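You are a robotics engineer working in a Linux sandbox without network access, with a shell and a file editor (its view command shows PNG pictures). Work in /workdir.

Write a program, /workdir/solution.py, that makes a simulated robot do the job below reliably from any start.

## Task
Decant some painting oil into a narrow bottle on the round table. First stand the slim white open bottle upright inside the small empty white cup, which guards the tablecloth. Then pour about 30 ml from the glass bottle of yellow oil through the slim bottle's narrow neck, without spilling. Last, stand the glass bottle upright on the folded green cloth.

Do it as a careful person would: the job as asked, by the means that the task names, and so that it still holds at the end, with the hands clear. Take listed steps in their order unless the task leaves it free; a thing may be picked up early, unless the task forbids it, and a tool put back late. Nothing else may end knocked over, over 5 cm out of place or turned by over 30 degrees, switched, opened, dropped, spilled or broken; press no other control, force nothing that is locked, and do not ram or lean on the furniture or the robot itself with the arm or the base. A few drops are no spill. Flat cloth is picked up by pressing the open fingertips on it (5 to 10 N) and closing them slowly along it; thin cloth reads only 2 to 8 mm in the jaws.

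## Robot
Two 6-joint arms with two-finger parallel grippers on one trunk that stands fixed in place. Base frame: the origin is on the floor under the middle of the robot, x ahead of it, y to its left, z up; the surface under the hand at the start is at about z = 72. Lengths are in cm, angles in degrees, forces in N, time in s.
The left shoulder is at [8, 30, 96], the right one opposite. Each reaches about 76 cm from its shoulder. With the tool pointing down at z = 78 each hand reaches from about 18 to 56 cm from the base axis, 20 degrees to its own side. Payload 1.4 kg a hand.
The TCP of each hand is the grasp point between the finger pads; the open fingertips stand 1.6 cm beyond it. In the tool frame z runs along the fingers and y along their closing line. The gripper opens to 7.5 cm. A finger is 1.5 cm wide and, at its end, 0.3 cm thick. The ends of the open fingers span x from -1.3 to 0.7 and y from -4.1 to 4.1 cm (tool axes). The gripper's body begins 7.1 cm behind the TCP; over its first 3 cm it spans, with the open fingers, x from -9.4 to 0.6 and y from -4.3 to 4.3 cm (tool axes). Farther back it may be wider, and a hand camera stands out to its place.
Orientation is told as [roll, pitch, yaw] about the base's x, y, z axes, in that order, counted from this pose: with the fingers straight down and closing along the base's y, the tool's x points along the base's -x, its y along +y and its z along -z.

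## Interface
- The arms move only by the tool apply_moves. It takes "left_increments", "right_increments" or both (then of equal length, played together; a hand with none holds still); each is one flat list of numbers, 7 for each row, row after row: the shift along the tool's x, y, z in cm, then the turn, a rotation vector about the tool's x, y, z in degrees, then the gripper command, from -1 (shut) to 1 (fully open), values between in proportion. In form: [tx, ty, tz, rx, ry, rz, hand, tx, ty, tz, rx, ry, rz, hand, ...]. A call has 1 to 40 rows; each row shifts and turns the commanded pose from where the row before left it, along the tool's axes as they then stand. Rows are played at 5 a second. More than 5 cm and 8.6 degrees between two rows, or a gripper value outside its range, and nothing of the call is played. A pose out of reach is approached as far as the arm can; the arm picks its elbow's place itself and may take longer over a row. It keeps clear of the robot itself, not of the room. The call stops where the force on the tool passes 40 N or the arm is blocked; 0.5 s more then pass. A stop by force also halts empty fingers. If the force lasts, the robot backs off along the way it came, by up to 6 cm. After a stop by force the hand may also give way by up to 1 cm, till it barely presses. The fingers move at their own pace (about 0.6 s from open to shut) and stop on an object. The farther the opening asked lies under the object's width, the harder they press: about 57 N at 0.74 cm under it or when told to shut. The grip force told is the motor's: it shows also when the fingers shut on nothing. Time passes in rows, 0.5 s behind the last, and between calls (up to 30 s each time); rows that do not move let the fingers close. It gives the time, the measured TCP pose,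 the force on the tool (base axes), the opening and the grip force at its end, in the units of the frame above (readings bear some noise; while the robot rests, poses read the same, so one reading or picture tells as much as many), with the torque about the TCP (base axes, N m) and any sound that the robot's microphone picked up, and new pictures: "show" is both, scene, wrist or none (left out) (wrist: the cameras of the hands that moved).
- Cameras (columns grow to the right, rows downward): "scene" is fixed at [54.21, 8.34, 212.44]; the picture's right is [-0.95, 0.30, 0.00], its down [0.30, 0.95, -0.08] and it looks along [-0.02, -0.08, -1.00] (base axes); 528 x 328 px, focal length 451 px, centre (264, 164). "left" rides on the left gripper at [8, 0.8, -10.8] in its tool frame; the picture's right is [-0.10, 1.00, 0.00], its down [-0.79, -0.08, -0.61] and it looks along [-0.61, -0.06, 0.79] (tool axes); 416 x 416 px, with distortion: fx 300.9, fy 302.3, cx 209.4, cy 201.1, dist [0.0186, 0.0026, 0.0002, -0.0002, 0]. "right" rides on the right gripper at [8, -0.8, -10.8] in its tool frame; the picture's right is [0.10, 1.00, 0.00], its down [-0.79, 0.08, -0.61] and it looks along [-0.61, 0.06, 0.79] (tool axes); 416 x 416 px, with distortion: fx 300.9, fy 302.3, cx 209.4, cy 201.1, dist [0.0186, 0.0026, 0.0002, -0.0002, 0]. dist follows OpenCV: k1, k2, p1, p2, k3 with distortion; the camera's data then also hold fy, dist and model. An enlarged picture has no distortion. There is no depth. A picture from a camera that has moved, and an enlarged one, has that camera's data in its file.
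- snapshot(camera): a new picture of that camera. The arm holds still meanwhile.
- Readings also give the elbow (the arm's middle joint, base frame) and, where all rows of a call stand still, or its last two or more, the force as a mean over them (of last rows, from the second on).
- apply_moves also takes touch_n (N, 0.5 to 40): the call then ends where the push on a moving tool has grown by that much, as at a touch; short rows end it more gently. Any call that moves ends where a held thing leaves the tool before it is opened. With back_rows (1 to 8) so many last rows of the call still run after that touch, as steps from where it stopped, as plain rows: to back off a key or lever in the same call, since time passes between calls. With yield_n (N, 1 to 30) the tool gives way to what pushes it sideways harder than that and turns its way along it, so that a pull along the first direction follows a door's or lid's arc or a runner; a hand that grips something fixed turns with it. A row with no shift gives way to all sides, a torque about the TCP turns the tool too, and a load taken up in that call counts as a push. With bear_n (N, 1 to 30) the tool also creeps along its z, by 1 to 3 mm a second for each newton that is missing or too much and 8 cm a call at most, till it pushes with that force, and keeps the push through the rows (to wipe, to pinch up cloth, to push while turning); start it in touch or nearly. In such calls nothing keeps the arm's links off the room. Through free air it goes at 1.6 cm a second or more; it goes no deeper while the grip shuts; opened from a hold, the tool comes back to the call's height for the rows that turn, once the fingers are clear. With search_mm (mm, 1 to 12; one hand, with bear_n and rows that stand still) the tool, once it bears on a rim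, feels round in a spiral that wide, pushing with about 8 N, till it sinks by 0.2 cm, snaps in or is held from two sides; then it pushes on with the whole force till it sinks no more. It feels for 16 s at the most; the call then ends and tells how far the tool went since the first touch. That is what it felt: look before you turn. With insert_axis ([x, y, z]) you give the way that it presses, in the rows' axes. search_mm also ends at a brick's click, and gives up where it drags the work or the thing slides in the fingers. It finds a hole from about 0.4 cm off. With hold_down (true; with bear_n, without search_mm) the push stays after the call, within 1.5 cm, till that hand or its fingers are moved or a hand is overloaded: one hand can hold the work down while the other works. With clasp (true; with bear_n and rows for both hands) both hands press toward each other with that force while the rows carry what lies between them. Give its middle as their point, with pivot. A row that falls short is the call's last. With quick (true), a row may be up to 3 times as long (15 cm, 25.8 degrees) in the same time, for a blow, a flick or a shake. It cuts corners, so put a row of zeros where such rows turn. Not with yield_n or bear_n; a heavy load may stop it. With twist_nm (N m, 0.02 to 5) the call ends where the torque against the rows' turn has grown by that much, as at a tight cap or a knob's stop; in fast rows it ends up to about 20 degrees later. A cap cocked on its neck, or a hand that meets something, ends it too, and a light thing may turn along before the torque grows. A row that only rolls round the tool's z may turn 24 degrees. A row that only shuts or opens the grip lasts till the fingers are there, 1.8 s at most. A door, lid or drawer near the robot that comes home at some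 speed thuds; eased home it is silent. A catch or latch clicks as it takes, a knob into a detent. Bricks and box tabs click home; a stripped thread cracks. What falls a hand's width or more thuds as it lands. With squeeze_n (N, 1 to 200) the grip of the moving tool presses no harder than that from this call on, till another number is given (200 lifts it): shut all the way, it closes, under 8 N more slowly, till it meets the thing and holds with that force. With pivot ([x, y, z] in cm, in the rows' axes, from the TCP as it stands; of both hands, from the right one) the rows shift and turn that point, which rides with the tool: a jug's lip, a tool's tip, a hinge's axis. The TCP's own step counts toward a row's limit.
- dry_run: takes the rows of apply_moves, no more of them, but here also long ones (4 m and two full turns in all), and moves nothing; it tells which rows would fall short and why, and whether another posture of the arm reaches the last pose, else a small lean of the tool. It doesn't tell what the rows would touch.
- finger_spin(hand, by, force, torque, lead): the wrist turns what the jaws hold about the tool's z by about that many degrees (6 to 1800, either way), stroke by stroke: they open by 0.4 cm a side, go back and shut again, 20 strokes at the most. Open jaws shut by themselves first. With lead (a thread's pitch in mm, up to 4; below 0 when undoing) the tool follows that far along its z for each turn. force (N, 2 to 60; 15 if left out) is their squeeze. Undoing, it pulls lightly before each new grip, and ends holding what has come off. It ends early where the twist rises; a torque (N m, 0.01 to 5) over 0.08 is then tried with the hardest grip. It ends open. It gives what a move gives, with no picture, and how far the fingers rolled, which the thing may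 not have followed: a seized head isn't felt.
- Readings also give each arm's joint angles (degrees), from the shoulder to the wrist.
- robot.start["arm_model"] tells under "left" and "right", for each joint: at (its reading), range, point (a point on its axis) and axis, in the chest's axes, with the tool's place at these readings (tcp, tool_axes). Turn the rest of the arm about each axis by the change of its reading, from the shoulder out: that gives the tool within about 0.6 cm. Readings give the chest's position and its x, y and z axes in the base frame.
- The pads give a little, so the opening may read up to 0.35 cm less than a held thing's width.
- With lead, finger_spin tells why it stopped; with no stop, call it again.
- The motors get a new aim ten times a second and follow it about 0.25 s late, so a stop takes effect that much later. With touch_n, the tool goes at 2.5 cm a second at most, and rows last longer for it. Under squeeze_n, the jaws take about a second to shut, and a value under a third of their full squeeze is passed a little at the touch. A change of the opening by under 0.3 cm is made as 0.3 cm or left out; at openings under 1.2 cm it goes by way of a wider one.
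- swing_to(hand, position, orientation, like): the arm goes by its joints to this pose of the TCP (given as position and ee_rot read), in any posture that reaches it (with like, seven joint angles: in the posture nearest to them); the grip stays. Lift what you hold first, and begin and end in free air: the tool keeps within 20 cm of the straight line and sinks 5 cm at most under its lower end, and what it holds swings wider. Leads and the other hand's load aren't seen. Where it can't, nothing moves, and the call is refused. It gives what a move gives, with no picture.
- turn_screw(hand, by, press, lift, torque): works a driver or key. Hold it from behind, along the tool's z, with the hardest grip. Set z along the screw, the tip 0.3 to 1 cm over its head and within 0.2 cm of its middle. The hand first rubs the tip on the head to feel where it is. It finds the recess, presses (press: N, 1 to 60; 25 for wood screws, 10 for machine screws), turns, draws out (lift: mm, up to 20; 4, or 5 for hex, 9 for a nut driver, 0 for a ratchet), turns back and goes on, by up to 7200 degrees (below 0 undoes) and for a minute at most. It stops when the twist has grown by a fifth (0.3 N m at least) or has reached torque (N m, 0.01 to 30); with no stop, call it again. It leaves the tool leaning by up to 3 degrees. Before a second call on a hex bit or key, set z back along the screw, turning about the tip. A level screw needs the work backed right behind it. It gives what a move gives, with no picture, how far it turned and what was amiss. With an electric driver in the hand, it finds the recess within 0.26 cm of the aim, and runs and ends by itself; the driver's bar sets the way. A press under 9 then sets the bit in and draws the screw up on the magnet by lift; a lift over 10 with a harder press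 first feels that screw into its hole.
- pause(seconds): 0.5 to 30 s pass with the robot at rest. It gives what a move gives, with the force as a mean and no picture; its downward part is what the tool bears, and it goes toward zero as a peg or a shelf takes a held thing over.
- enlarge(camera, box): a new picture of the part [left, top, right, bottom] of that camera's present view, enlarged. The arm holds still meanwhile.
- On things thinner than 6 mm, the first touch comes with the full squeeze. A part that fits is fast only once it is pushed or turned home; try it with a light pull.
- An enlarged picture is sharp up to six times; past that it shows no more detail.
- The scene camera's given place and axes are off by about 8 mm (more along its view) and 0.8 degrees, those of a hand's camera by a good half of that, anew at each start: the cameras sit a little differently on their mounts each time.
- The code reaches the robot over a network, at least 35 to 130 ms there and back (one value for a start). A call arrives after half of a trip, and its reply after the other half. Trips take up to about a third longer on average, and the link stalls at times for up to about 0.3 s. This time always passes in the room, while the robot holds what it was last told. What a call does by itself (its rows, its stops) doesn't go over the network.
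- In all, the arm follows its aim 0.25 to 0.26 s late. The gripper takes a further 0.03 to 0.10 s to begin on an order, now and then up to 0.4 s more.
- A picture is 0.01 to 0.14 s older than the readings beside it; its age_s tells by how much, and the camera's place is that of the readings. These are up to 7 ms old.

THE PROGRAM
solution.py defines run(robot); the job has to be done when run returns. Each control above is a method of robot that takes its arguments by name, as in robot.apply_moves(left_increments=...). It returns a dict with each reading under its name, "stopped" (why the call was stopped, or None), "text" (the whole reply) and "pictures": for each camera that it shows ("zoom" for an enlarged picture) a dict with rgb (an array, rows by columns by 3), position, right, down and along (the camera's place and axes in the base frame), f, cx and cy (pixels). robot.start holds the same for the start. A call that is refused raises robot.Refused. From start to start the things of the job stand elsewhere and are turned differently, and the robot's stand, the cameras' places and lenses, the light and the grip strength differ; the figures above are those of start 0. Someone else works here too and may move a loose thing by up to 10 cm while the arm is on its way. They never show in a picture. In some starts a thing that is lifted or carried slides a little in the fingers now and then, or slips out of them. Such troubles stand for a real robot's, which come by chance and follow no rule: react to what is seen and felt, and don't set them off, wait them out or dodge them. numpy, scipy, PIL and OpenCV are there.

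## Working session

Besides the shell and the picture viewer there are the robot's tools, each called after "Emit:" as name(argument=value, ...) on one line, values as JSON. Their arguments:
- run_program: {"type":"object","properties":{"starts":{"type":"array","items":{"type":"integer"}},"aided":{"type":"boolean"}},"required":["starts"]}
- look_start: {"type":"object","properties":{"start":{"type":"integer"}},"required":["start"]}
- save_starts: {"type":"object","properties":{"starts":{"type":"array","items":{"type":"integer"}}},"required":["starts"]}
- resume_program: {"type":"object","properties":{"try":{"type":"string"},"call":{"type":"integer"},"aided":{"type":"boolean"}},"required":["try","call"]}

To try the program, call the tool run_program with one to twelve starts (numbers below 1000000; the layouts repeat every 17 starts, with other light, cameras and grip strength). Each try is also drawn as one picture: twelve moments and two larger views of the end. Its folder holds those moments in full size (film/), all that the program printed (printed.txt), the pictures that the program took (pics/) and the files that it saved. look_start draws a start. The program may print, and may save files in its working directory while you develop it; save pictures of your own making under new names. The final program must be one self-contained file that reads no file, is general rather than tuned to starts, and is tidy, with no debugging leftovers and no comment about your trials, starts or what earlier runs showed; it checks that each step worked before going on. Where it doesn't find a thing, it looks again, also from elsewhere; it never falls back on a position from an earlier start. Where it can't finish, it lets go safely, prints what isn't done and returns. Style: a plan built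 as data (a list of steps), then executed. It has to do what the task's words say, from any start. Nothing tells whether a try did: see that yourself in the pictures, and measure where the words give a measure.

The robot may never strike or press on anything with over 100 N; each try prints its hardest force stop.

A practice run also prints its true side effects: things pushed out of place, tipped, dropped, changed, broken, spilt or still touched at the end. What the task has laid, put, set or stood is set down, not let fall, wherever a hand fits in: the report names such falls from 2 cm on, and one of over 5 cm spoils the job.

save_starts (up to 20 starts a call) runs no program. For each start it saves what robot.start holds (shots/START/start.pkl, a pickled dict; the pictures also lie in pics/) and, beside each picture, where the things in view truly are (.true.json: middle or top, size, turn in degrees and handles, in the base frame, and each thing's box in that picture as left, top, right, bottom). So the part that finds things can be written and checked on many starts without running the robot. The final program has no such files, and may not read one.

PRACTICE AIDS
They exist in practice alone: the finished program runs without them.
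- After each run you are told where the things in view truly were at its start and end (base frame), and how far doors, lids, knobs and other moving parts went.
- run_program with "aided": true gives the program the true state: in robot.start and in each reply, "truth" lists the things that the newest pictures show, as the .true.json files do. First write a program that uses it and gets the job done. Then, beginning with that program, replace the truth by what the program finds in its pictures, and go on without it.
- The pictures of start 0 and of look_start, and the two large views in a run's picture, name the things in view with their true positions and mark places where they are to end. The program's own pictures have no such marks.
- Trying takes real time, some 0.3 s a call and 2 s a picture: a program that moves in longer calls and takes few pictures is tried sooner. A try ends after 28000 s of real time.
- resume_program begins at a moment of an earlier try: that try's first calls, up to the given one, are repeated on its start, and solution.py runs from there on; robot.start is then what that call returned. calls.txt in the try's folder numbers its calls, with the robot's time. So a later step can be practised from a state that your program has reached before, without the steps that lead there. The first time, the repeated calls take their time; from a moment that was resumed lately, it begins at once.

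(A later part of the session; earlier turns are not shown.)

```bash
cd /workdir/dev; cat parts/a_geometry.py parts/b_things.py
```

```text
"""Stand the slim bottle in the cup, pour 30 ml of oil into it, stand the oil bottle on the cloth.

Lengths are in cm, angles in degrees and volumes in ml; places are in the robot's base frame.
"""
import math
from collections import Counter
from contextlib import suppress
from dataclasses import dataclass
from itertools import product
from typing import Callable, NamedTuple

import cv2
import numpy as np
from scipy import ndimage
from scipy.spatial.distance import cdist

X, Y, UP = np.eye(3)
TABLE = 72.0
DOSE = 30.0


class Trouble(Exception):
    """Something did not go as it should have."""


class OutOfReach(Trouble):
    """The arm has no posture for what is asked."""


# ---------------------------------------------------------------- geometry

def unit(v):
    return v / (np.linalg.norm(v, axis=-1, keepdims=True) + 1e-12)


def sin(angle):
    return math.sin(math.radians(angle))


def cos(angle):
    return math.cos(math.radians(angle))


def heading(angle):
    return np.array([cos(angle), sin(angle), 0.0])


def bearing(v):
    return math.degrees(math.atan2(v[1], v[0]))


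def elevation(v):
    return math.degrees(math.atan2(v[2], math.hypot(v[0], v[1])))


def apart(a, b):
    """Level distance between places."""
    return np.hypot(a[..., 0] - b[0], a[..., 1] - b[1])


def turn(vector):
    return cv2.Rodrigues(np.radians(np.asarray(vector, float)))[0]


def turn_vector(matrix):
    return np.degrees(cv2.Rodrigues(matrix)[0].ravel())


def ramp(value, low, high):
    return np.clip((value - low) / (high - low), 0, 1)


class Pose:
    """A place p with axes R. A thing's pose has its origin at the foot and z along its axis."""

    def __init__(self, p=(0, 0, 0), R=np.eye(3)):
        self.p, self.R = np.asarray(p, float), R

    def __matmul__(self, other):
        if isinstance(other, Pose):
            return Pose(self @ other.p, self.R @ other.R)
        return self.p + other @ self.R.T

    def inverse(self):
        return Pose(-self.p @ self.R, self.R.T)

    def moved(self, shift):
        return Pose(self.p + shift, self.R)

    def turned(self, vector, pivot):
        R = turn(vector)
        return Pose(pivot + R @ (self.p - pivot), R @ self.R)

    def at(self, height):
        return self.p + height * self.R[:, 2]

    @property
    def tilt(self):
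        return math.degrees(math.acos(np.clip(self.R[2, 2], -1, 1)))

    def angle_to(self, other):
        return np.linalg.norm(turn_vector(self.R.T @ other.R))

    def path_to(self, other, stride, swing):
        """Poses on the straight way to another one, at most stride cm and swing degrees apart."""
        shift, vector = other.p - self.p, turn_vector(self.R.T @ other.R)
        n = int(max(np.linalg.norm(shift) / stride, np.linalg.norm(vector) / swing)) + 1
        return [Pose(self.p + shift * k / n, self.R @ turn(vector * k / n)) for k in range(1, n + 1)]


def backed(pose, distance):
    return pose.moved(-distance * pose.R[:, 2])


def hand_axes(yaw, pitch, roll=0.0):
    """Tool axes with the fingers raised by pitch from straight down, toward the heading yaw."""
    return turn(yaw * UP) @ turn(-pitch * Y) @ turn(roll * X) @ np.diag([-1.0, 1.0, -1.0])


# ---------------------------------------------------------------- shapes

class Side(NamedTuple):
    """The two flanks of a cone's section, from radius r0 at height h0 to r1 at h1."""
    r0: float
    h0: float
    r1: float
    h1: float
    weight: float = 1.0

    def trace(self, eye):
        n = max(2, round((self.h1 - self.h0) / 0.45))
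        share = np.tile((np.arange(n) + 0.5) / n, 2)
        r, h = self.r0 + share * (self.r1 - self.r0), self.h0 + share * (self.h1 - self.h0)
        slope = (self.r1 - self.r0) / (self.h1 - self.h0)
        graze = (r + slope * (eye[:, 2:] - h)) / (np.hypot(eye[:, :1], eye[:, 1:2]) + 1e-6)
        angle = np.arctan2(eye[:, 1:2], eye[:, :1]) + np.repeat([1, -1], n) * np.arccos(np.clip(graze, -1, 1))
        radial = np.stack([np.cos(angle), np.sin(angle), 0 * angle], -1)
        points = r[:, None] * radial + h[:, None] * UP
        along = (UP + slope * radial) * (self.h1 - self.h0) / n
        return points, along, radial - slope * UP, self.weight * (np.abs(graze) < 1)


class Ring(NamedTuple):
    """A circle: the 'top' or 'foot' edge of a solid, the 'upper' or 'lower' edge of a band,
    the edge of a 'hole', or a 'flat' circle."""
    r: float
    h: float
    kind: str
    weight: float = 1.0

    def trace(self, eye):
        n = 36
        angle = np.arange(n) * 2 * np.pi / n
        radial = np.stack([np.cos(angle), np.sin(angle), 0 * angle], -1)
        facing = eye @ radial.T > self.r
        rise = np.repeat((eye[:, 2:] - self.h) / (np.hypot(eye[:, :1], eye[:, 1:2]) + 1e-6), n, 1)
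        seen, outward = {
            "top": (facing != (rise > 0), radial + UP),
            "foot": (facing == (rise > 0), radial - UP),
            "upper": (facing, UP),
            "lower": (facing, -UP),
            "hole": (rise > 0.3, -radial),
            "flat": (rise > 0, radial),
        }[self.kind]
        along = np.cross(UP, radial) * 2 * np.pi * self.r / n
        spread = np.zeros((len(eye), n, 1))
        return spread + self.r * radial + self.h * UP, spread + along, spread + outward, self.weight * seen


class Crease(NamedTuple):
    """A straight edge, with a direction that leads out of the body."""
    start: tuple
    end: tuple
    outward: tuple

    def trace(self, eye):
        n = 12
        along = np.subtract(self.end, self.start) / n
        spread = np.zeros((len(eye), n, 1))
        points = spread + self.start + (np.arange(n)[:, None] + 0.5) * along
        return points, spread + along, spread + self.outward, np.ones((len(eye), n))


class Shape(NamedTuple):
    """Edges, and the profile (radius, height) of the body that may lie before or behind them."""
    edges: tuple
    profile: tuple = ()

    def outline(self, eye):
        """For eyes in the thing's own frame: points on the edges, their outward normals square
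        to the line of sight, and the visible length of edge that each point stands for."""
        traces = []
        for edge in self.edges:
            points, along, outward, weight = edge.trace(eye)
            across = np.cross(unit(points - eye[:, None]), along)
            normals = unit(across) * np.sign(np.sum(across * outward, -1, keepdims=True))
            length = weight * np.linalg.norm(across, axis=-1)
            if self.profile and getattr(edge, "kind", "") != "hole":
                length = length * self._misses_body(eye[:, None], points + 0.1 * normals - eye[:, None])
            traces.append((points, normals, length))
        return (np.concatenate(part, 1) for part in zip(*traces))

    def _misses_body(self, eye, rays):
        radii, heights = zip(*self.profile)
        nearest = -np.sum(eye[..., :2] * rays[..., :2], -1) / (np.sum(rays[..., :2] ** 2, -1) + 1e-9)
        clear = True
        for share in [nearest] + [(h - eye[..., 2]) / (rays[..., 2] + 1e-9) for h in heights]:
            x, y, h = np.moveaxis(eye + share[..., None] * rays, -1, 0)
            clear = clear & (np.hypot(x, y) > np.interp(h.round(4), heights, radii, left=-1, right=-1))
        return clear


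class Cue(NamedTuple):
    """A colour map is high at depths inside a shape's outline and lower, by full, at beyond outside it."""
    colour: str
    shape: Shape
    depths: tuple
    beyond: float = None
    full: float = 1.0


# ---------------------------------------------------------------- the things

@dataclass(frozen=True, eq=False)
class Thing:
    """A round thing: cues to search it by, the score that counts as found, and a shape to measure it by."""
    name: str
    radius: float
    height: float
    cues: tuple
    enough: float
    shape: Shape = None
    colours: tuple = ("light",)
    mass: float = 0.0
    squeeze: float = 0.0
    grip_height: float = 0.0


SLIM_HEIGHT, OIL_HEIGHT, COLLAR_HEIGHT, CUP_FLOOR = 15.0, 14.3, 12.1, 0.4
SLIM_PROFILE = ((1.42, 0.05), (1.47, 7.5), (1.47, 10.0), (1.47, 12.0), (1.06, 13.0), (1.06, SLIM_HEIGHT))
SLIM_HOLE = (Ring(0.93, SLIM_HEIGHT, "hole"),)
SLIM_UPPER = (Side(1.5, 7.5, 1.48, 12.0), Ring(1.47, 12.0, "top"), Side(1.47, 12.0, 1.06, 13.0),
              Side(1.06, 13.0, 1.06, SLIM_HEIGHT), Ring(1.06, SLIM_HEIGHT, "top"))
SLIM_WHOLE = (Ring(1.42, 0.05, "foot"), Side(1.48, 0.2, 1.5, 7.5)) + SLIM_UPPER
SLIM_FLANKS = Shape((Side(1.48, 0.5, 1.5, 8.0),))
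CUP_SHAPE = Shape((Ring(2.85, 0.05, "foot"), Side(2.9, 0.2, 3.65, 7.0), Ring(3.65, 7.0, "top")),
                  ((2.85, 0.05), (3.65, 7.0)))
RIM_SHAPE = Shape((Side(3.38, 4.5, 3.65, 7.0), Ring(3.65, 7.0, "top")), ((1.8, 0.0), (1.8, 20.0)))
COLLAR_EDGE = (Ring(1.48, 11.82, "foot"), Ring(1.48, 12.35, "top", 0.5))
COLLAR_BAND = (Ring(1.48, 11.82, "lower"), Ring(1.24, 12.45, "upper"))
LABEL = (Ring(2.9, 1.6, "lower", 0.4), Side(2.9, 1.6, 2.9, 7.4, 0.4), Ring(2.9, 7.4, "upper", 0.4))
OIL_BODY = Shape((Ring(2.75, 0.4, "foot"), Side(2.85, 0.4, 2.85, 7.6), Ring(2.8, 7.6, "top")),
                 ((2.75, 0.4), (2.8, 7.6)))

SLIM = Thing("slim bottle", 1.5, SLIM_HEIGHT,
             (Cue("white", Shape(SLIM_WHOLE, SLIM_PROFILE), (0.5,), 0.6),
              Cue("light", Shape(SLIM_HOLE), (0.15,), 0.6, 0.06)),
             0.5, Shape(SLIM_WHOLE + SLIM_HOLE, SLIM_PROFILE), ("light", "warm"),
             mass=0.02, squeeze=20, grip_height=10.0)
NECK = Thing("slim bottle's neck", 1.5, SLIM_HEIGHT,
             (Cue("white", Shape(SLIM_UPPER, SLIM_PROFILE), (0.4,), 0.4),
              Cue("light", Shape(SLIM_HOLE), (0.08,), 0.3, 0.1)),
             0.2, Shape(SLIM_UPPER + SLIM_HOLE, SLIM_PROFILE), ("light", "warm"))
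CUP = Thing("cup", 3.7, 7.0, (Cue("white", CUP_SHAPE, (0.4, 0.8, 2.0), 0.6),), 0.5, CUP_SHAPE)
RIM = Thing("cup's rim", 3.7, 7.0, (Cue("white", RIM_SHAPE, (0.15,), 0.4),), 0.8, RIM_SHAPE)
OIL = Thing("oil bottle", 2.9, OIL_HEIGHT,
            (Cue("solid", OIL_BODY, (0.6,), 0.7),
             Cue("oil", Shape((Ring(2.0, 7.5, "top"), Ring(2.0, 7.5, "foot"))), (0.0,), None, 0.5),
             Cue("light", Shape(COLLAR_EDGE), (0.12,), 0.4, 0.2)),
            0.3, Shape(COLLAR_EDGE + COLLAR_BAND[1:] + LABEL), mass=0.32, squeeze=200, grip_height=7.1)
COLLAR = Thing("oil bottle's collar", 2.9, OIL_HEIGHT,
               (Cue("plain", Shape(COLLAR_BAND), (0.12,), 0.0),), 0.6, Shape(COLLAR_EDGE + COLLAR_BAND[1:]))
BAND = Thing("oil bottle's collar", 2.9, OIL_HEIGHT,
             (Cue("grey", Shape(COLLAR_BAND), (0.1, 0.25)), Cue("broad", Shape(COLLAR_BAND), (0.07,), 0.07, 0.1)),
             0.8, Shape(COLLAR_BAND + (Side(1.48, 11.82, 1.48, 12.35),)), ("broad",))
CLOTH = Thing("green cloth", 11.0, 2.1,
              (Cue("green", Shape(tuple(Ring(r, 2.1, "flat") for r in (4, 7, 8))), (0.0,)),), 0.45)
FINGERS = Shape(tuple(edge for s in (1, -1) for edge in (
    Crease((0.7, 4.09 * s, 0.0), (0.7, 5.25 * s, -3.5), (0, s, 0)),
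    Crease((-1.3, 3.75 * s, 0.6), (-4.7, 4.09 * s, -2.0), (0, -s, 0)))))
```

```bash
cd /workdir/dev; cat parts/c_vision.py parts/d_arm.py
```

```text
# ---------------------------------------------------------------- pictures

class Sighting(NamedTuple):
    """seen is the pose as the camera has it; place is the foot's position with the camera's lean
    taken out; quality is the share of the outline that lies on edges."""
    seen: Pose
    place: np.ndarray
    quality: float


class View:
    """A picture with its camera and the colour maps that things are told by."""

    def __init__(self, picture, correction=Pose()):
        self.eye = correction @ np.array(picture["position"], float)
        self.axes = np.array([picture["right"], picture["down"], picture["along"]], float) @ correction.R.T
        self.focal = np.array([picture["f"], picture.get("fy", picture["f"])])
        self.centre = np.array([picture["cx"], picture["cy"]]) - 0.5
        self.bulge = picture.get("dist", (0.0,))[0]
        rgb = cv2.GaussianBlur(np.asarray(picture["rgb"], np.float32), (0, 0), 0.7) + 6
        r, g, b = cv2.split(rgb)
        self.size = np.array(r.shape[::-1])
        low, high = np.minimum(np.minimum(r, g), b), np.maximum(np.maximum(r, g), b)
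        cyan = (g + b - 2 * r) / (g + b + 2 * r)
        tablecloth = (cyan > 0.17) & (b > g)
        tint, shade = ((np.median(cyan[tablecloth]), np.median(r[tablecloth])) if tablecloth.mean() > 0.02
                       else (0.3, 60.0))
        solid = 1 - ramp(cyan / tint, 0.4, 0.7)
        white = ramp(low / shade, 1.05, 1.55) * ramp(low / high, 0.55, 0.7) * solid
        light = np.sqrt(low / 255)
        rough = ndimage.gaussian_gradient_magnitude(light, 1.0)
        broad = cv2.morphologyEx(light, cv2.MORPH_OPEN, cv2.getStructuringElement(cv2.MORPH_ELLIPSE, (9, 9)))
        self.maps = {
            "light": light,
            "broad": broad,
            "grey": ramp(low / high, 0.65, 0.8) * ramp(broad, 0.5, 0.62),
            "dark": 1 - np.sqrt(high / 255),
            "solid": solid,
            "white": white,
            "plain": ramp(low / high, 0.65, 0.8) * ramp(low, 60, 90) * (1 - ramp(rough, 0.004, 0.02)),
            "oil": ramp((g - b) / (g + b), -0.06, 0.02) * (1 - white) * solid,
            "warm": 0.5 * (r - b) / (r + b + 20),
            "green": ramp((g - np.maximum(r, b)) / g, 0.1, 0.22) - (1 - solid) * (b > g),
        }

    def project(self, points):
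        local = (points - self.eye) @ self.axes.T
        xy = local[..., :2] / np.maximum(local[..., 2:], 0.1)
        return self.centre + self.focal * xy * (1 + self.bulge * np.sum(xy * xy, -1, keepdims=True))

    def frame(self, point, half):
        """The box of pixels that shows half cm around a place."""
        size = round(2 * half * self.focal[0] / np.linalg.norm(point - self.eye))
        corner = np.clip(np.round(self.project(point) - size / 2), 0, self.size - size)
        return [int(v) for v in (*corner, *(corner + size))]

    def sample(self, image, points):
        """The image's values at these places; nan outside the picture."""
        uv = self.project(points)
        return ndimage.map_coordinates(image, [uv[..., 1], uv[..., 0]], order=1, cval=np.nan)

    def match(self, thing, feet, R=np.eye(3)):
        """How well (0 to 1) the thing would explain the picture with its foot at each of these places."""
        cell = np.linalg.norm(self.eye - feet.mean(0)) / 25
        eyes, index = np.unique(np.round((self.eye - feet) @ R / cell), axis=0, return_inverse=True)
        scores = np.ones(len(feet))
        for cue in thing.cues:
            live = scores >= 0.3 * scores.max()
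            outline = tuple(cue.shape.outline(cell * eyes))
            points, normals, length = (part[:, outline[2].any(0)][index[live]] for part in outline)
            points, normals = feet[live, None] + points @ R.T, normals @ R.T
            value = np.mean([self.sample(self.maps[cue.colour], points - d * normals) for d in cue.depths], 0)
            if cue.beyond is not None:
                value -= self.sample(self.maps[cue.colour], points + cue.beyond * normals)
            whole, shown = length.sum(1), np.sum(length * np.isfinite(value), 1)
            mean = np.nansum(length * np.clip(value / cue.full, -0.5, 1), 1) / np.maximum(shown, 0.7 * whole + 1e-6)
            scores[live] *= np.where(whole > 0, np.maximum(mean, 0.1), 1)
            scores[~live] = 0
        return scores

    def locate(self, thing, expected, pivot, spread, *axes):
        """Measure a thing from where it is expected and from the best matches on a grid around there."""
        shifts = grid(np.zeros(3), *axes)
        scores = self.match(thing, expected.p + shifts, expected.R)
        top, reach = scores.max(), 1.5 * max(step for _, _, step in axes)
        across = np.cross(shifts, unit(expected.at(10) - self.eye))
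        best = self.fit(thing.shape, expected, pivot, spread, reach, 0.0, thing.colours)
        merit = best.quality - 0.05
        for handicap in (0.0, 0.05, 0.1, 0.1):
            k = scores.argmax()
            if scores[k] > 0.7 * top and merit < 0.97 - handicap:
                found = self.fit(thing.shape, expected, pivot, spread, reach, shifts[k], thing.colours)
                if found.quality - handicap > merit:
                    best, merit = found, found.quality - handicap
                scores[np.linalg.norm(across - across[k], axis=1) < reach] = 0
        if best.quality < (0.55 if top > 0.3 * thing.enough else 0.8):
            raise Trouble(f"the {thing.name} is not where it was expected")
        return best

    def fit(self, shape, expected, pivot, spread, reach, shift=0.0, colours=("light",)):
        """Pull an outline onto the picture's edges. The pose may shift from the expected one
        and lean about pivot; spread holds the likely size of each (x, y, z, lean)."""
        axis = np.concatenate([np.zeros(3), expected.R[:, 2]])
        prior = np.diag(np.array([*spread, spread[3], spread[3]], float) ** -2) + 1e4 * np.outer(axis, axis)
        state = np.concatenate([np.zeros(3) + shift, np.zeros(3)])
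        pixel = np.linalg.norm(expected.at(10) - self.eye) / self.focal[0]
        fine = max(0.06, 1.5 * pixel)
        for span in np.geomspace(max(reach, 2 * fine), 2 * fine, 6):
            pose = expected.moved(state[:3]).turned(state[3:], pivot)
            points, normals, length = (a[0] for a in shape.outline((pose.inverse() @ self.eye)[None]))
            points, normals = pose @ points, normals @ pose.R.T
            images = [cv2.GaussianBlur(self.maps[colour], (0, 0), max(0.5, span / pixel / 10)) for colour in colours]
            gaps, strength = self._nearest_edges(images, points, normals, span)
            shown = np.sum(length * np.isfinite(gaps))
            gaps = np.nan_to_num(gaps)
            slopes = np.hstack([normals, np.radians(np.cross(points - pivot, normals))])
            change = np.zeros(6)
            for _ in range(6):
                agree = 1 / (1 + ((gaps - slopes @ change) / (0.3 * span)) ** 2) ** 2
                weighted = slopes.T * length * strength * agree / (0.5 * fine) ** 2
                change = np.linalg.solve(weighted @ slopes + prior, weighted @ gaps - prior @ state)
            state += change
        close = np.abs(gaps - slopes @ change) < fine
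        quality = np.sum(length * strength * close) / max(shown, 0.4 * length.sum(), 1e-6)
        return Sighting(expected.moved(state[:3]).turned(state[3:], pivot), expected.p + state[:3], quality)

    def _nearest_edges(self, images, points, normals, span):
        """Along each normal: how far off one of the images falls most steeply, and how clearly (0 to 1)."""
        steps = np.linspace(-1.25, 1.25, 31) * span
        values = np.array([self.sample(image, points[:, None] + steps[:, None] * normals[:, None]) for image in images])
        fall = np.nan_to_num(values[..., :-4] - values[..., 4:])
        contrast, fall = np.abs(fall).max(0), np.maximum(fall, -0.35 * fall).max(0)
        steps, rows = steps[2:-2], np.arange(len(points))
        peak = (fall[:, 1:-1] >= fall[:, :-2]) & (fall[:, 1:-1] > fall[:, 2:])
        merit = peak * np.sqrt(fall[:, 1:-1]) * np.exp(-0.5 * (steps[1:-1] / (0.8 * span)) ** 2)
        k = merit.argmax(1) + 1
        before, top, after = fall[rows, k - 1], fall[rows, k], fall[rows, k + 1]
        nudge = np.clip(0.5 * (after - before) / (2 * top - before - after + 1e-9), -0.5, 0.5)
        gaps = np.where(np.isfinite(values[0]).all(1), steps[k] + nudge * (steps[1] - steps[0]), np.nan)
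        return gaps, ramp(contrast[rows, k], 0.008, 0.04) * (merit.max(1) > 0) * np.isfinite(gaps)


def grid(centre, *axes):
    """Places around centre; each axis is (direction, half width, step)."""
    places = np.array(centre, float)[None]
    for direction, half, step in axes:
        n = round(half / step)
        places = (places[:, None] + np.arange(-n, n + 1)[:, None] * step * direction).reshape(-1, 3)
    return places


def box(half, half_up, step):
    """The axes of a grid that lies square to the table."""
    return (X, half, step), (Y, half, step), (UP, half_up, step)


# ---------------------------------------------------------------- the arms

OPEN, SHUT = 1.0, -1.0
CAMERA_SLANT = 37.7     # the hand camera looks this far across the fingers' direction


def hand_spheres(half_opening):
    """Rows of x, y, z and radius in the tool frame that cover the gripper and its camera."""
    finger = ((-0.3, 0.2, 1, 0.9), (-1.2, 0.6, -1.3, 1.4), (-0.8, 1.3, -4.5, 1.7), (-4, 1, -3.5, 1.6),
              (-8.2, 1.4, -6, 1.7), (-4.5, 1.4, -6, 1.7), (-0.8, 1.4, -6, 1.7))
    return np.array([(x, s * (half_opening + y), z, r) for x, y, z, r in finger for s in (1, -1)]
                    + [(x, y, -8, 1.7) for x, y in product((-0.9, -4.5, -8), (-2.9, 0, 2.9))]
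                    + [(-4.9, 0, -11, 3.1), (-4.9, 0, -14.5, 3.1), (1, 0, -12.5, 1), (4.5, 0, -12.5, 1),
                       (9.2, 0, -12.4, 2)])


class Arm:
    """An arm with its hand camera. Its moves allow for the joints' give and friction."""

    LOW = np.array([-140, -88, 2, -88, -88, -118.0])
    HIGH = np.array([140, 118, 175, 88, 88, 118.0])
    STIFFNESS = np.array([80, 80, 80, 10, 10, 10.0])                # N m per radian
    FRICTION = np.array([0.17, 0.65, 0.42, 0.43, 0.23, 0.22])       # as the lag that it causes
    FRICTION_PER_KG = np.array([0.45, 1.4, 0.2, 0.9, 0.25, 0.1])

    def __init__(self, robot, side):
        self.robot, self.side = robot, side
        model, chest = robot.start["arm_model"][side], robot.start["chest position"]
        points, last_axis = np.add(model["point"], chest), np.array(model["axis"][6])
        wrist = points[6] + last_axis * ((points[5] - points[6]) @ last_axis)
        links = np.array([points[3] - points[1], points[4] - points[3], wrist - points[4]])
        self.base = np.array([points[0, 0], points[0, 1], points[1, 2]])
        self.offset = apart(points[0], points[1])
        self.lengths = np.linalg.norm(links, axis=1)
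        self.crook = 90 - elevation(links[1]) - model["at"][1] - model["at"][3]
        self.wrist = np.array(model["tool_axes"]) @ (wrist - chest - model["tcp"])
        self.bend = Pose()                  # from the tool as read to the tool as its camera finds it
        self.trim = np.zeros((2, 6))        # learnt corrections for joints that turn back, and forth
        self.grip, self.held, self.grasp, self.mass = OPEN, None, None, 0.0
        self._read(robot.start)
        self.command, self.aim = self.reading, self.joints(self.reading)
        picture = robot.start["pictures"][side]
        fingers = View(picture).fit(FINGERS, self.pose, self.pose.p, (0.3,) * 4, 0.8, colours=("dark",))
        self.mount = Pose((self.pose.p - fingers.place) @ self.pose.R * (fingers.quality > 0.7))
        self.lens = self.mount @ (self.pose.inverse() @ np.array(picture["position"]))

    @property
    def pose(self):
        return self.reading @ self.bend

    @property
    def load(self):
        """The pose of what the hand holds."""
        return self.pose @ self.grasp

    def chain(self, q):
        """The places of the shoulder, the elbow and the two wrist joints, and the tool's pose as read."""
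        out = heading(q[0])
        across = np.array([-out[1], out[0], 0.0])
        slopes = np.radians(np.cumsum(q[1:4]) + [0, self.crook, 0])[:, None]
        links = np.sin(slopes) * out + np.cos(slopes) * UP
        points = np.cumsum([self.base + self.offset * out, *(self.lengths[:, None] * links)], 0)
        x = np.cos(slopes[2]) * out - np.sin(slopes[2]) * UP
        R = np.stack([x, across, links[2]], 1) @ turn(-q[4] * X) @ turn(q[5] * UP)
        return points, Pose(points[3] - R @ self.wrist, R)

    def pose_at(self, q):
        return self.chain(q)[1] @ self.bend

    def joints(self, pose):
        """The joint angles for a pose; for one out of reach, the elbow's falls below its range."""
        pose = pose @ self.bend.inverse()
        wrist = pose @ self.wrist - self.base
        out = heading(bearing(wrist))
        x, y, z = np.array([out, [-out[1], out[0], 0.0], UP]) @ pose.R
        slope = math.degrees(math.atan2(x[2], z[2])) % 360
        upper, fore, hand = self.lengths
        far, high = wrist @ out - self.offset - hand * sin(slope), wrist[2] - hand * cos(slope)
        fold = math.degrees(math.acos(np.clip((far ** 2 + high ** 2 - upper ** 2 - fore ** 2) / (2 * upper * fore), -1, 1)))
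        shoulder = math.degrees(math.atan2(far, high) - math.atan2(fore * sin(fold), upper + fore * cos(fold)))
        elbow = fold - self.crook if fold > 0 else -20
        return np.array([bearing(wrist), shoulder, elbow, slope - shoulder - elbow,
                         math.degrees(math.asin(np.clip(y[2], -1, 1))), math.degrees(math.atan2(y[0], y[1]))])

    def slack(self, q):
        """How far, as an angle, the joints are from their limits and the elbow from straight."""
        return min((q - self.LOW).min(), (self.HIGH - q).min(), 0.5 * (q[2] + self.crook - 12))

    def spheres(self, q):
        """Rows of x, y, z and radius that cover the arm and what it holds."""
        points, pose = self.chain(q)
        pose = pose @ self.bend
        hand = hand_spheres(self.opening / 2)
        limbs = [points[i] + (points[i + 1] - points[i]) * k / 4 for i in (0, 1) for k in range(1, 5)] + [points[3]]
        rows = [np.column_stack([pose @ hand[:, :3], hand[:, 3]]), [(*p, 4.0) for p in limbs]]
        if self.held:
            r, load = self.held.radius, pose @ self.grasp
            rows.append([(*load.at(h), r) for h in np.linspace(r / 2, self.held.height - r, 7)])
        return np.vstack(rows)

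    def aiming(self, eye, target, dip, aside=0.0):
        """The pose that puts the camera at eye, with the target dip degrees below its axis and aside of it."""
        way = target - eye
        swerve = math.degrees(math.asin(min(0.9, max(-0.9, sin(aside) / cos(elevation(way))))))
        slope = elevation([apart(target, eye) * cos(swerve), 0, way[2]])
        R = hand_axes(bearing(way) + swerve, slope + dip + 90 - CAMERA_SLANT)
        return Pose(eye - R @ self.lens, R)

    def view(self, frame=None):
        """A new picture from the hand's camera, or of a part of it enlarged."""
        if frame is None:
            picture = self.robot.snapshot(camera=self.side)["pictures"][self.side]
        else:
            picture = self.robot.enlarge(camera=self.side, box=frame)["pictures"]["zoom"]
        return View(picture, self.pose @ self.mount @ self.reading.inverse())

    def level_by(self, upright):
        """Take the lean that the camera finds in an upright thing to be the hand's own."""
        self.bend = Pose(R=self.reading.R.T @ upright.R.T @ self.pose.R)

    def line(self, goal, stride=1.2, swing=3.0, learn=True):
        self.follow([self.joints(pose) for pose in self.pose_at(self.aim).path_to(goal, stride, swing)], learn)

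    def follow(self, path, learn=True):
        """Pass through these joint angles, leading each joint by what sag and friction take from it."""
        if min(map(self.slack, path)) < min(-3, self.slack(self.aim) - 1):
            raise Trouble(f"the {self.side} hand's way is out of reach")
        for part in np.array_split(np.array(path), math.ceil(len(path) / 32)):
            last, way, commands = self.joints(self.pose), np.zeros(6), []
            for q in part:
                moving = np.abs(q - last) > 0.05
                way, last = np.where(moving, np.sign(q - last), way), np.where(moving, q, last)
                commands.append(self._lead(q, way))
            self.aim = part[-1]
            self._play(commands + [commands[-1], self._rest(self.aim)])
        if learn:
            miss = np.clip(self.aim - self.joints(self.pose), -1, 1) * (way != 0)
            self.trim = np.clip(self.trim + miss * np.where([way < 0, way > 0], 0.6, 0.3), -2.5, 2.5)

    def back_off(self):
        """Leave what is between the fingers, upward and back as far as the arm can."""
        start = self.pose_at(self.aim)
        for back, up in ((3, 8), (6, 5), (10, 0), (0, 8), (3, 3), (5, 0)):
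            goal = backed(start, back).moved(up * UP)
            if self.slack(self.joints(goal)) > 0:
                self.line(goal)
                return

    def close_on(self, thing, pose):
        self.grip = SHUT
        self._play([self.command] * 7, squeeze_n=thing.squeeze)
        if abs(self.opening - 2 * thing.radius) > 0.5:
            raise Trouble(f"the fingers missed the {thing.name}")
        self.held, self.mass = thing, thing.mass
        self.hold_at(pose)

    def hold_at(self, pose):
        """Note where the held thing is, its x axis turned toward the hand."""
        grasp = self.pose.inverse() @ pose
        axis = unit(grasp.R[:, 2] * [1, 0, 1])
        toward = unit(axis * axis[2] - UP)
        self.grasp = Pose(grasp.at(10) - 10 * axis, np.stack([toward, np.cross(axis, toward), axis], 1))

    def lower(self, drop):
        """Go down by about drop, and on in small steps until the held thing rests on something."""
        start = self.pose_at(self.aim)
        self.line(start.moved((1.2 - drop) * UP), 0.8)
        for beyond in np.arange(-0.8, 4.5, 0.4):
            before = self.pose.p[2]
            self.line(start.moved(-(drop + beyond) * UP), 0.2, learn=False)
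            height = self.pose.p[2]
            if height - self.pose_at(self.aim).p[2] > 0.7 and before - height < 0.15:
                self.mass = 0.0
                self.follow([self.joints(start.moved((height - start.p[2]) * UP))] * 3, learn=False)
                return
        raise Trouble(f"the {self.held.name} did not come to rest")

    def release(self):
        self.grip, self.held, self.mass = OPEN, None, 0.0
        self._play([self.command] * 5)

    def _sag(self, q):
        """The angles by which the joints give under the load."""
        if not self.mass:
            return np.zeros(6)
        centre = self.bend @ self.grasp.at(0.4 * self.held.height)
        rise = [(self.chain(q + d)[1] @ centre - self.chain(q - d)[1] @ centre)[2] for d in np.eye(6) / 2]
        return np.degrees(9.81 * self.mass * np.degrees(rise) / 100 / self.STIFFNESS)

    def _lead(self, q, way, ease=0.0):
        """The command that brings the joints to q; ease is the share of the friction that bears the load."""
        friction, sag = self.FRICTION + self.mass * self.FRICTION_PER_KG, self._sag(q)
        q = q + np.select([way < 0, way > 0], self.trim, self.trim.mean(0))
        q = q + way * friction + sag - np.clip(sag, -ease * friction, ease * friction)
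        return self.chain(np.clip(q, self.LOW + 0.3, self.HIGH - 0.3))[1]

    def _rest(self, q):
        """A command that holds the arm at q, near enough to it for the arm not to count as blocked."""
        for ease in np.linspace(0, 1, 11):
            command = self._lead(q, np.zeros(6), ease)
            if command.angle_to(self.chain(q)[1]) < 6.8:
                break
        return command

    def _play(self, commands, **options):
        rows = []
        for command in commands:
            for pose in self.command.path_to(command, 4.8, 8.3):
                step, self.command = self.command.inverse() @ pose, pose
                rows.append([*step.p, *turn_vector(step.R), self.grip])
        for first in range(0, len(rows), 40):
            increments = [float(value) for row in rows[first:first + 40] for value in row]
            reply = self.robot.apply_moves(**{f"{self.side}_increments": increments}, show="none", **options)
            self._read(reply)
            trouble = reply["stopped"] or ""
            if self.held and (self.opening < 0.7 * self.held.radius or "left the tool" in trouble):
                trouble, self.held, self.mass = f"the {self.held.name} slipped out", None, 0.0
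            if trouble:
                self.aim = self.joints(self.pose)
                if reply["stopped"]:
                    self.command = self.chain(self.aim + 0.7 * self._sag(self.aim))[1]
                raise Trouble(trouble)

    def _read(self, reply):
        roll, pitch, yaw = reply[f"{self.side}_ee_rot"]
        self.reading = Pose(reply[f"{self.side}_position"], hand_axes(yaw, -pitch, roll))
        self.opening = reply[f"{self.side}_opening"]
```

```bash
cd /workdir/dev; cat parts/e_table.py parts/f_pour.py
```

```text
# ---------------------------------------------------------------- the table: finding things and ways

class Table:
    """Knows where things stand, and moves the arms among them."""

    CENTRE = np.array([55.0, 2.0, TABLE])

    def __init__(self, robot):
        self.robot = robot
        self.arms = self.left, self.right = Arm(robot, "left"), Arm(robot, "right")
        self.places = {}
        self.spots = {}             # where the scene camera last had each thing
        self.misses = []            # from such spots to where a hand found the thing
        self.offset = np.zeros(3)   # the middle one of these
        self.marks = {}             # how well each thing matched when it was first found
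        self.views = {}             # the overview in which each thing was last found
        self.doubts = []            # places where a close look did not confirm a thing
        self.unsure = set()
        self.nested = False         # the slim bottle is in the cup
        self.overview = View(robot.start["pictures"]["scene"])

    def note(self, thing, place):
        if thing is CUP and self.nested:
            self.places[SLIM] = self.places[SLIM] + place - self.places[CUP]
        self.places[thing] = place
        self.unsure.discard(thing)

    def loose(self):
        """The things that stand on the table by themselves."""
        away = [arm.held for arm in self.arms] + [SLIM] * self.nested
        return [thing for thing in (OIL, CUP, SLIM, CLOTH) if thing not in away]

    def missing(self):
        return [thing for thing in self.loose() if thing not in self.places or thing in self.unsure]

    def survey(self):
        """Search the whole table for the missing things, from one view after another."""
        feet = grid(self.CENTRE, (X, 27, 0.5), (Y, 38, 0.5))
        for view, offset in self._overviews():
            for thing in self.missing():
                score, place = self._search(view, thing, feet, offset)
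                if score > thing.enough:
                    self._spot(thing, place, view)
                    self.marks.setdefault(thing, score)
            if not self.missing():
                return
        raise Trouble(f"the {self.missing()[0].name} is not to be seen")

    def watch(self):
        """Follow things that have been moved, as far as the scene camera shows them."""
        view = self.scene()
        for thing in self.loose():
            feet = grid([*(self.places[thing] - self.offset)[:2], TABLE], (X, 12, 0.5), (Y, 12, 0.5))
            score, place = self._search(view, thing, feet, self.offset)
            if score > max(thing.enough, 0.85 * self.marks[thing]):
                self._spot(thing, place, view)

    def anchor(self, thing):
        """A hand has measured this thing from close by: learn from it how far the scene camera is off."""
        miss, before = (self.places[thing] - self.spots[thing]) * [1, 1, 0], self.offset
        if np.linalg.norm(miss) < 4.5:
            self.misses.append(miss)
            self.offset = np.median(self.misses, 0)
            for other in set(self.loose()) - {thing}:
                self.note(other, self.places[other] + self.offset - before)

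    def _spot(self, thing, place, view):
        self.note(thing, place)
        self.spots[thing], self.views[thing] = place - self.offset, view

    def scene(self):
        return View(self.robot.snapshot(camera="scene")["pictures"]["scene"])

    def _search(self, view, thing, feet, offset):
        """The best match among these places, those that a close look has not confirmed counting less."""
        scores, places, trust = view.match(thing, feet), feet + offset, np.ones(len(feet))
        for other in set(self.loose()) - set(self.missing()) - {thing}:
            if CLOTH not in (thing, other):
                scores[apart(places, self.places[other]) < 4.0] = 0
        for doubted, place in self.doubts:
            if doubted is thing and thing in self.unsure:
                trust[apart(places, place) < 4.5] *= 0.85
        best = np.argmax(scores + (scores > thing.enough) * trust * 10 * scores)
        return scores[best], places[best]

    def _overviews(self):
        yield self.scene(), self.offset
        free = [arm for arm in self.arms if not arm.held]
        for arm in free:
            self.park(arm)
        yield self.scene(), self.offset
        for arm in free:
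            self.take_viewpoint(arm, self.CENTRE, 48, 50, dip=8)
            view = arm.view()
            self.park(arm)
            yield view, np.zeros(3)

    def free_spots(self, place):
        """Pairs of a penalty and a spot of bare tablecloth near a place."""
        for spot in grid([*place[:2], TABLE], (X, 9, 3), (Y, 9, 3)):
            patch = grid(spot - self.offset, (X, 4, 0.5), (Y, 4, 0.5))
            covered = np.mean(self.overview.sample(self.overview.maps["solid"], patch))
            if covered < 0.05 and apart(spot, self.places[CLOTH]) > 15:
                yield 0.2 + apart(spot, place) / 15, spot

    def sight(self, arm, thing, half, lean=3.0, view=None):
        """Measure a standing thing with a hand's camera, half cm around where it is thought to be."""
        view, expected = view or arm.view(), Pose(self.places[thing])
        axes = box(half, min(half, 2.5), min(0.5, half / 6))
        try:
            sighting = view.locate(thing, expected, arm.pose.p, (half, half, 0.8, lean), *axes)
        except Trouble:
            self.doubts.append((thing, expected.p))
            self.unsure.add(thing)
            raise
        self.note(thing, sighting.place)
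        return sighting

    def inspect(self, arm, thing, distance=31, rise=35, dip=10):
        """Take a close look at a thing, following it if it is moved."""
        for _ in range(4):
            before = self.places[thing]
            self.take_viewpoint(arm, before + 0.55 * thing.height * UP, distance, rise, dip, subject=(thing,))
            self.watch()
            expected = self.places[thing]
            if apart(expected, before) > 4.5:
                continue
            view = arm.view()
            try:
                sighting = self.sight(arm, thing, 4.5, view=view)
            except Trouble:
                sighting = self.sight(arm, thing, 13, view=view)
            if apart(sighting.place, expected) < 5:
                arm.level_by(sighting.seen)
                return
        raise Trouble(f"the {thing.name} does not stay in place")

    def room(self, arm, spheres, spare=()):
        """The least distance from these spheres to the table, the things not spared and the other arm."""
        centres, radii = spheres[:, :3], spheres[:, 3]
        gaps = [centres[:, 2] - TABLE]
        for thing, place in self.places.items():
            if thing not in spare and thing is not CLOTH:
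                out, over = apart(centres, place) - thing.radius, centres[:, 2] - TABLE - thing.height
                gaps.append(np.where(out > 0, np.hypot(out, np.maximum(over, 0)), np.maximum(out, over)))
        other = self.left if arm is self.right else self.right
        body = other.spheres(other.aim)
        gaps.append((cdist(centres, body[:, :3]) - body[:, 3]).min(1) - 1.5)
        return (np.min(gaps, 0) - radii).min()

    def choose(self, arm, options, purpose, spare=()):
        """Of options (penalty, poses, result), the result whose poses leave the arm most slack and room."""
        ranked = []
        for penalty, poses, result in options:
            joints = [arm.joints(pose) for pose in poses]
            slack = min(map(arm.slack, joints))
            if slack > 0:
                ranked.append((min(slack, 12) / 12 - penalty, joints, result))
        best, choice = -math.inf, None
        for worth, joints, result in sorted(ranked, key=lambda entry: -entry[0]):
            if worth > best:
                room = min(self.room(arm, arm.spheres(q), spare) for q in joints)
                worth -= 2 * max(0, 1 - room / 3)
                if room > 0.2 and worth > best:
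                    best, choice = worth, result
        if choice is None:
            raise OutOfReach(f"the {arm.side} hand cannot get into place to {purpose}")
        return choice

    def take_viewpoint(self, arm, target, distance, rise, dip, subject=()):
        """Bring a camera to look at target from about this distance and angle above it, past what the hand holds."""
        def options():
            home = bearing(arm.base - target)
            for swerve, farther, higher in product(range(-40, 41, 10), (0, 4, -3, 8, 14), (0, 10, 20, -7)):
                way = cos(rise + higher) * heading(home + swerve) + sin(rise + higher) * UP
                line = np.array([(*(target + d * way), 4.0) for d in range(9, 24, 3)])
                hidden = max(0.0, -self.room(arm, line, subject))
                for aside in (-21, 21) if arm.held else (0,):
                    pose = arm.aiming(target + (distance + farther) * way, target, dip, aside)
                    yield abs(swerve + aside) / 200 + abs(farther) / 25 + abs(higher) / 40 + hidden / 3, [pose], pose

        self.travel(arm, self.choose(arm, options(), "look"))

    def park(self, arm):
        self.travel(arm, Pose(arm.base * [0, 1.1, 0] + [31, 0, TABLE + 27], hand_axes(0, 0)))

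    def travel(self, arm, goal):
        """Go to a pose by the way, direct or raised or drawn in, that keeps best clear of everything."""
        def detours(pose):
            inward = heading(bearing(arm.base - pose.p))
            shifts = (7 * UP, 14 * UP, 10 * inward, 9 * inward + 9 * UP, -10 * pose.R[:, 2])
            joints = [arm.joints(pose.moved(shift)) for shift in shifts]
            return [[]] + [[q] for q in joints if arm.slack(q) > 0]

        def rooms(route):
            return np.array([self.room(arm, arm.spheres(q)) for q in joint_path(route, 4.0)])

        def spills(route):
            steepest = max(50, arm.load.tilt, (goal @ arm.grasp).tilt) + 3
            return any((arm.pose_at(q) @ arm.grasp).tilt > steepest for q in joint_path(route, 4.0))

        def cost(route):
            if arm.held is OIL and spills(route):
                return math.inf
            return np.sum(np.maximum(5 - rooms(route), 0) ** 3 + 0.5)

        end = arm.joints(goal)
        if np.abs(end - arm.aim).max() < 0.5:
            return
        ways = product(detours(arm.pose_at(arm.aim)), detours(goal))
        routes = [[arm.aim, *first, *last, end] for first, last in ways]
        route = routes[0] if cost(routes[0]) < 30 else min(routes, key=cost)
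        gaps = rooms(route)
        if cost(route) == math.inf or gaps.min() < min(0, gaps[0], gaps[-1]) - 0.3:
            raise Trouble(f"the {arm.side} hand finds no free way")
        arm.follow(joint_path(route, 2.0 if arm.held else 3.5, eased=True))


def joint_path(route, step, eased=False):
    """Joint angles along a route, about step degrees apart; eased, it starts and ends slowly."""
    marks = np.cumsum([0] + [np.max(np.abs(b - a) * [1, 1, 1, 0.7, 0.7, 0.5]) for a, b in zip(route, route[1:])])
    shares = np.linspace(0, 1, int(marks[-1] / step * (1.4 if eased else 1)) + 3)
    if eased:
        shares = (1 - np.cos(np.pi * shares)) / 2
    return np.transpose([np.interp(shares * marks[-1], marks, joint) for joint in np.transpose(route)])


# ---------------------------------------------------------------- pouring

BORE_HEIGHTS = np.arange(0.375, OIL_HEIGHT, 0.05)
BORE_RADII = np.interp(BORE_HEIGHTS, (8.55, 10.02, 11.87), (2.74, 2.47, 1.14))


def volume_below(tilt, level):
    """The oil in the tilted bottle when its surface lies level cm above the collar's middle."""
    depth = np.clip((level - (BORE_HEIGHTS - COLLAR_HEIGHT) * cos(tilt)) / sin(tilt) / BORE_RADII, -1, 1)
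    return 0.05 * np.sum(BORE_RADII ** 2 * (np.pi - np.arccos(depth) + depth * np.sqrt(1 - depth ** 2)))


def brim(tilt):
    """The level at which oil reaches the lip."""
    return (OIL_HEIGHT - COLLAR_HEIGHT) * cos(tilt) - BORE_RADII[-1] * sin(tilt)


def tilt_for(volume, head):
    """The tilt at which this much oil stands head cm above the lip."""
    tilts = np.arange(110, 30, -2.0)
    return float(np.interp(volume, [volume_below(t, brim(t) + head) for t in tilts], tilts))


def lip_of(bottle):
    axis = bottle.R[:, 2]
    return bottle.at(OIL_HEIGHT) + 1.2 * unit(axis * axis[2] - UP)


class Pour:
    """The oil bottle over the slim one. The pouring hand's camera keeps the lip over the mouth;
    the other hand's camera reads the oil's level on the bottle's shoulder."""

    GAP, SHORT = 1.2, 0.45                  # the lip's place: above the mouth, and short of its middle
    DROOP, HOVER = 0.7, 2.6                 # the loaded hand lies lower than it reads; it arrives this high
    STILL, TRICKLE, STREAM = -0.25, 0.3, 0.95       # heights of the oil above the lip

    def __init__(self, table, arm, watcher):
        self.table, self.arm, self.watcher = table, arm, watcher
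        height = table.origins[OIL][2] + CUP_FLOOR + SLIM_HEIGHT + self.DROOP
        self.mouth = np.array([*table.places[SLIM][:2], height])
        self.course, self.twist, self.first_tilt = table.choose(arm, self._stances(), "pour", spare=(SLIM,))
        self.tilt, self.rise = self.first_tilt, self.HOVER
        self.overview = self.collar_offset = self.full = None
        self.poured = 0.0

    def _stances(self):
        for course, twist, first in product(range(110, 200, 5), range(-5, 36, 5), (52, 58, 64)):
            poses = [self._hand_pose(course, twist, tilt, rise) for tilt, rise in ((first, self.HOVER), (70, 2), (90, 0))]
            yield abs(twist - 5) / 80 + abs(course - 150) / 150 + (first - 52) / 40, poses, (course, twist, first)

    def _hand_pose(self, course, twist, tilt, rise):
        """The bottle's top points toward the heading course, the hand beside it and raised by twist."""
        bottle = Pose(R=turn(course * UP) @ turn(tilt * Y) @ turn((90 + twist) * UP))
        lip = self.mouth + (self.GAP + rise) * UP - self.SHORT * heading(course)
        return bottle.moved(lip - lip_of(bottle)) @ self.arm.grasp.inverse()

    def post_watcher(self):
        """Set the other hand's camera a little below the oil's surface, looking at the bottle's shoulder."""
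        def options():
            target = self.table.places[SLIM] + (SLIM_HEIGHT - 0.3) * UP - 2.5 * heading(self.course)
            pouring = self.arm.spheres(self.arm.joints(self._hand_pose(self.course, self.twist, 80, 0)))
            for angle, distance in product(range(25, 71, 5), (27, 29, 31, 34)):
                pose = self.watcher.aiming(target + distance * heading(self.course - angle), target, -5)
                body = self.watcher.spheres(self.watcher.joints(pose))
                gap = (cdist(body[:, :3], pouring[:, :3]) - body[:, 3:] - pouring[:, 3]).min()
                yield abs(angle - 50) / 40 + abs(distance - 29) / 20 + max(0, 7 - gap) / 2, [pose], pose

        self.table.travel(self.watcher, self.table.choose(self.watcher, options(), "watch"))

    def approach(self):
        self.overview = self.watcher.view()
        self.table.travel(self.arm, self._hand_pose(self.course, self.twist, self.tilt, self.rise))
        try:
            self.aim(2.4)
        except Trouble:
            self.tip(self.tilt, self.HOVER / 2)
            self.aim(3.0)

    def tip(self, tilt, rise=0.0, swing=1.5):
        """Turn the bottle about its lip, which ends rise cm above its pouring place."""
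        n = int(max(abs(tilt - self.tilt) / swing, abs(rise - self.rise) / 0.5)) + 1
        steps = np.linspace((self.tilt, self.rise), (tilt, rise), n + 1)[1:]
        self.arm.follow([self.arm.joints(self._hand_pose(self.course, self.twist, *step)) for step in steps])
        self.tilt, self.rise = tilt, rise

    def aim(self, half=0.6):
        """Find collar and mouth anew; returns how far, sideways, the lip is from its place."""
        view = self.arm.view()
        track_collar(self.arm, view)
        expected = Pose(self.mouth - SLIM_HEIGHT * UP)
        neck = view.locate(NECK, expected, self.mouth, (half, half, half, 3), *box(half, half, max(0.15, half / 14)))
        self.mouth = neck.seen.at(SLIM_HEIGHT)
        return apart(lip_of(self.arm.load), self.mouth - self.SHORT * heading(self.course))

    def gauge(self):
        """The volume of the oil in the bottle."""
        half, offset = 0.8, self.collar_offset
        if offset is None:
            half, offset = 2.0, self.table.places[SLIM] + SLIM_HEIGHT * UP - self.mouth
        expected, self.collar_offset = self.arm.load.moved(offset), None
        view = self.watcher.view(self.overview.frame(expected.at(10.5), 5.5))
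        bottle = view.locate(BAND, expected, expected.at(COLLAR_HEIGHT), (0.3, 0.3, 0.5, 2),
                             (view.axes[0], half, 0.06), (view.axes[1], half, 0.06)).seen
        self.collar_offset = bottle.at(COLLAR_HEIGHT) - self.arm.load.at(COLLAR_HEIGHT)
        return volume_below(self.arm.load.tilt, oil_level(view, bottle))

    def measure(self):
        return float(np.median([self.gauge() for _ in range(3)]))

    def settle(self):
        """Tilt on and come down until the oil stands just below the lip, and measure it there."""
        volumes = []
        for _ in range(14):
            volumes.append(self.gauge())
            last = tilt_for(max(volumes[-2:]), self.STILL)
            if self.tilt > last - 1 and self.rise == 0 and np.ptp(volumes[-2:]) < 8:
                self.full = self.measure()
                return
            tilt = min(self.tilt + 5, last)
            self.tip(tilt, min(self.rise, 0.15 * max(0.0, last - tilt - 2)))
            self.aim(1.0)
        raise Trouble("the oil's level makes no sense")

    def centre(self):
        for _ in range(6):
            if self.aim(1.0) < 0.25:
                return
            self.tip(self.tilt)
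        raise Trouble("the lip does not come over the mouth")

    def stream(self, amount):
        """Tilt on slowly until this much has left the bottle, or the lip is off its place."""
        left, flow = self.full - self.poured, 0.0
        for _ in range(45):
            pace = 0.0 if self.poured + 2.5 * flow > amount else 0.6 if self.poured > 3 else 1.0
            onward = max(self.tilt + pace, min(self.tilt + 2.5, tilt_for(left, self.TRICKLE)))
            self.tip(min(onward, tilt_for(left, self.STREAM)))
            if self.aim() > 0.65:
                return
            gone = float(np.clip(left - self.gauge(), -3, 7))
            left, flow, self.poured = left - gone, (flow + gone) / 2, self.poured + gone
            if self.poured + flow / 2 > amount:
                return

    def run(self, dose):
        """Let a thin stream run, tilt back to measure at rest, and top up if need be."""
        rest = self.tilt
        for _ in range(6):
            self.centre()
            try:
                self.stream(dose)
            except Trouble as trouble:
                print(f"pouring is broken off: {trouble}")
                if not self.arm.held:
                    raise
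            self.tip(rest, swing=2.5)
            self.arm.robot.pause(seconds=2)
            self.poured = self.full - self.measure()
            if self.poured > dose - 3.5:
                return
        raise Trouble("the oil does not run")

    def withdraw(self):
        self.tip(min(self.tilt, self.first_tilt), self.HOVER + 1, swing=2.5)


def track_collar(arm, view):
    """Follow the oil bottle as it slides in the fingers, by its collar."""
    load = arm.load
    x, y, z = load.R.T
    for spread, axes in (((0.5, 0.5, 0.5, 0.5), box(0.6, 0.6, 0.15)),
                         ((1, 1, 1, 5), ((x, 2, 0.15), (y, 1, 0.15), (z, 3, 0.3)))):
        with suppress(Trouble):
            seen, _, quality = view.locate(COLLAR, load, arm.pose.p, spread, *axes)
            slide = np.linalg.norm(seen.at(COLLAR_HEIGHT) - load.at(COLLAR_HEIGHT))
            if slide < 0.3 or quality > 0.7:
                if slide > 0.12:
                    arm.hold_at(seen)
                return
    raise Trouble("the oil bottle's collar is not clear to see")


def oil_level(view, bottle):
    """The height over the collar's middle at which the amber ends on the near side of the shoulder."""
    axis = bottle.R[:, 2]
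    side, up = unit(np.cross(UP, axis)), unit(UP - axis * axis[2])
    side *= np.sign(side @ (view.eye - bottle.p))
    shoulder = (BORE_HEIGHTS > 7.8) & (BORE_HEIGHTS < 11.5)
    h, r, levels = BORE_HEIGHTS[shoulder], BORE_RADII[shoulder], np.arange(-4.5, 0.6, 0.01)
    high = (levels[:, None] - (h - COLLAR_HEIGHT) * axis[2]) / up[2]
    wide = np.sqrt(np.maximum(r ** 2 - high ** 2, 0))
    line = bottle.p + h[:, None] * axis + high[..., None] * up + wide[..., None] * side
    lines = line + np.array([-0.03, 0, 0.03])[:, None, None, None] * (h - h.mean())[:, None] * UP
    amber = ramp(view.maps["warm"], 0, 0.14)
    step = np.nan_to_num(view.sample(amber, lines - 0.05 * UP) - view.sample(amber, lines + 0.05 * UP))
    scores = np.mean(np.tanh(2 * step) * (wide > 0.3), -1).max(0)
    if scores.max() < 0.2:
        raise Trouble("the oil's surface is not to be seen")
    return levels[scores.argmax()]
```

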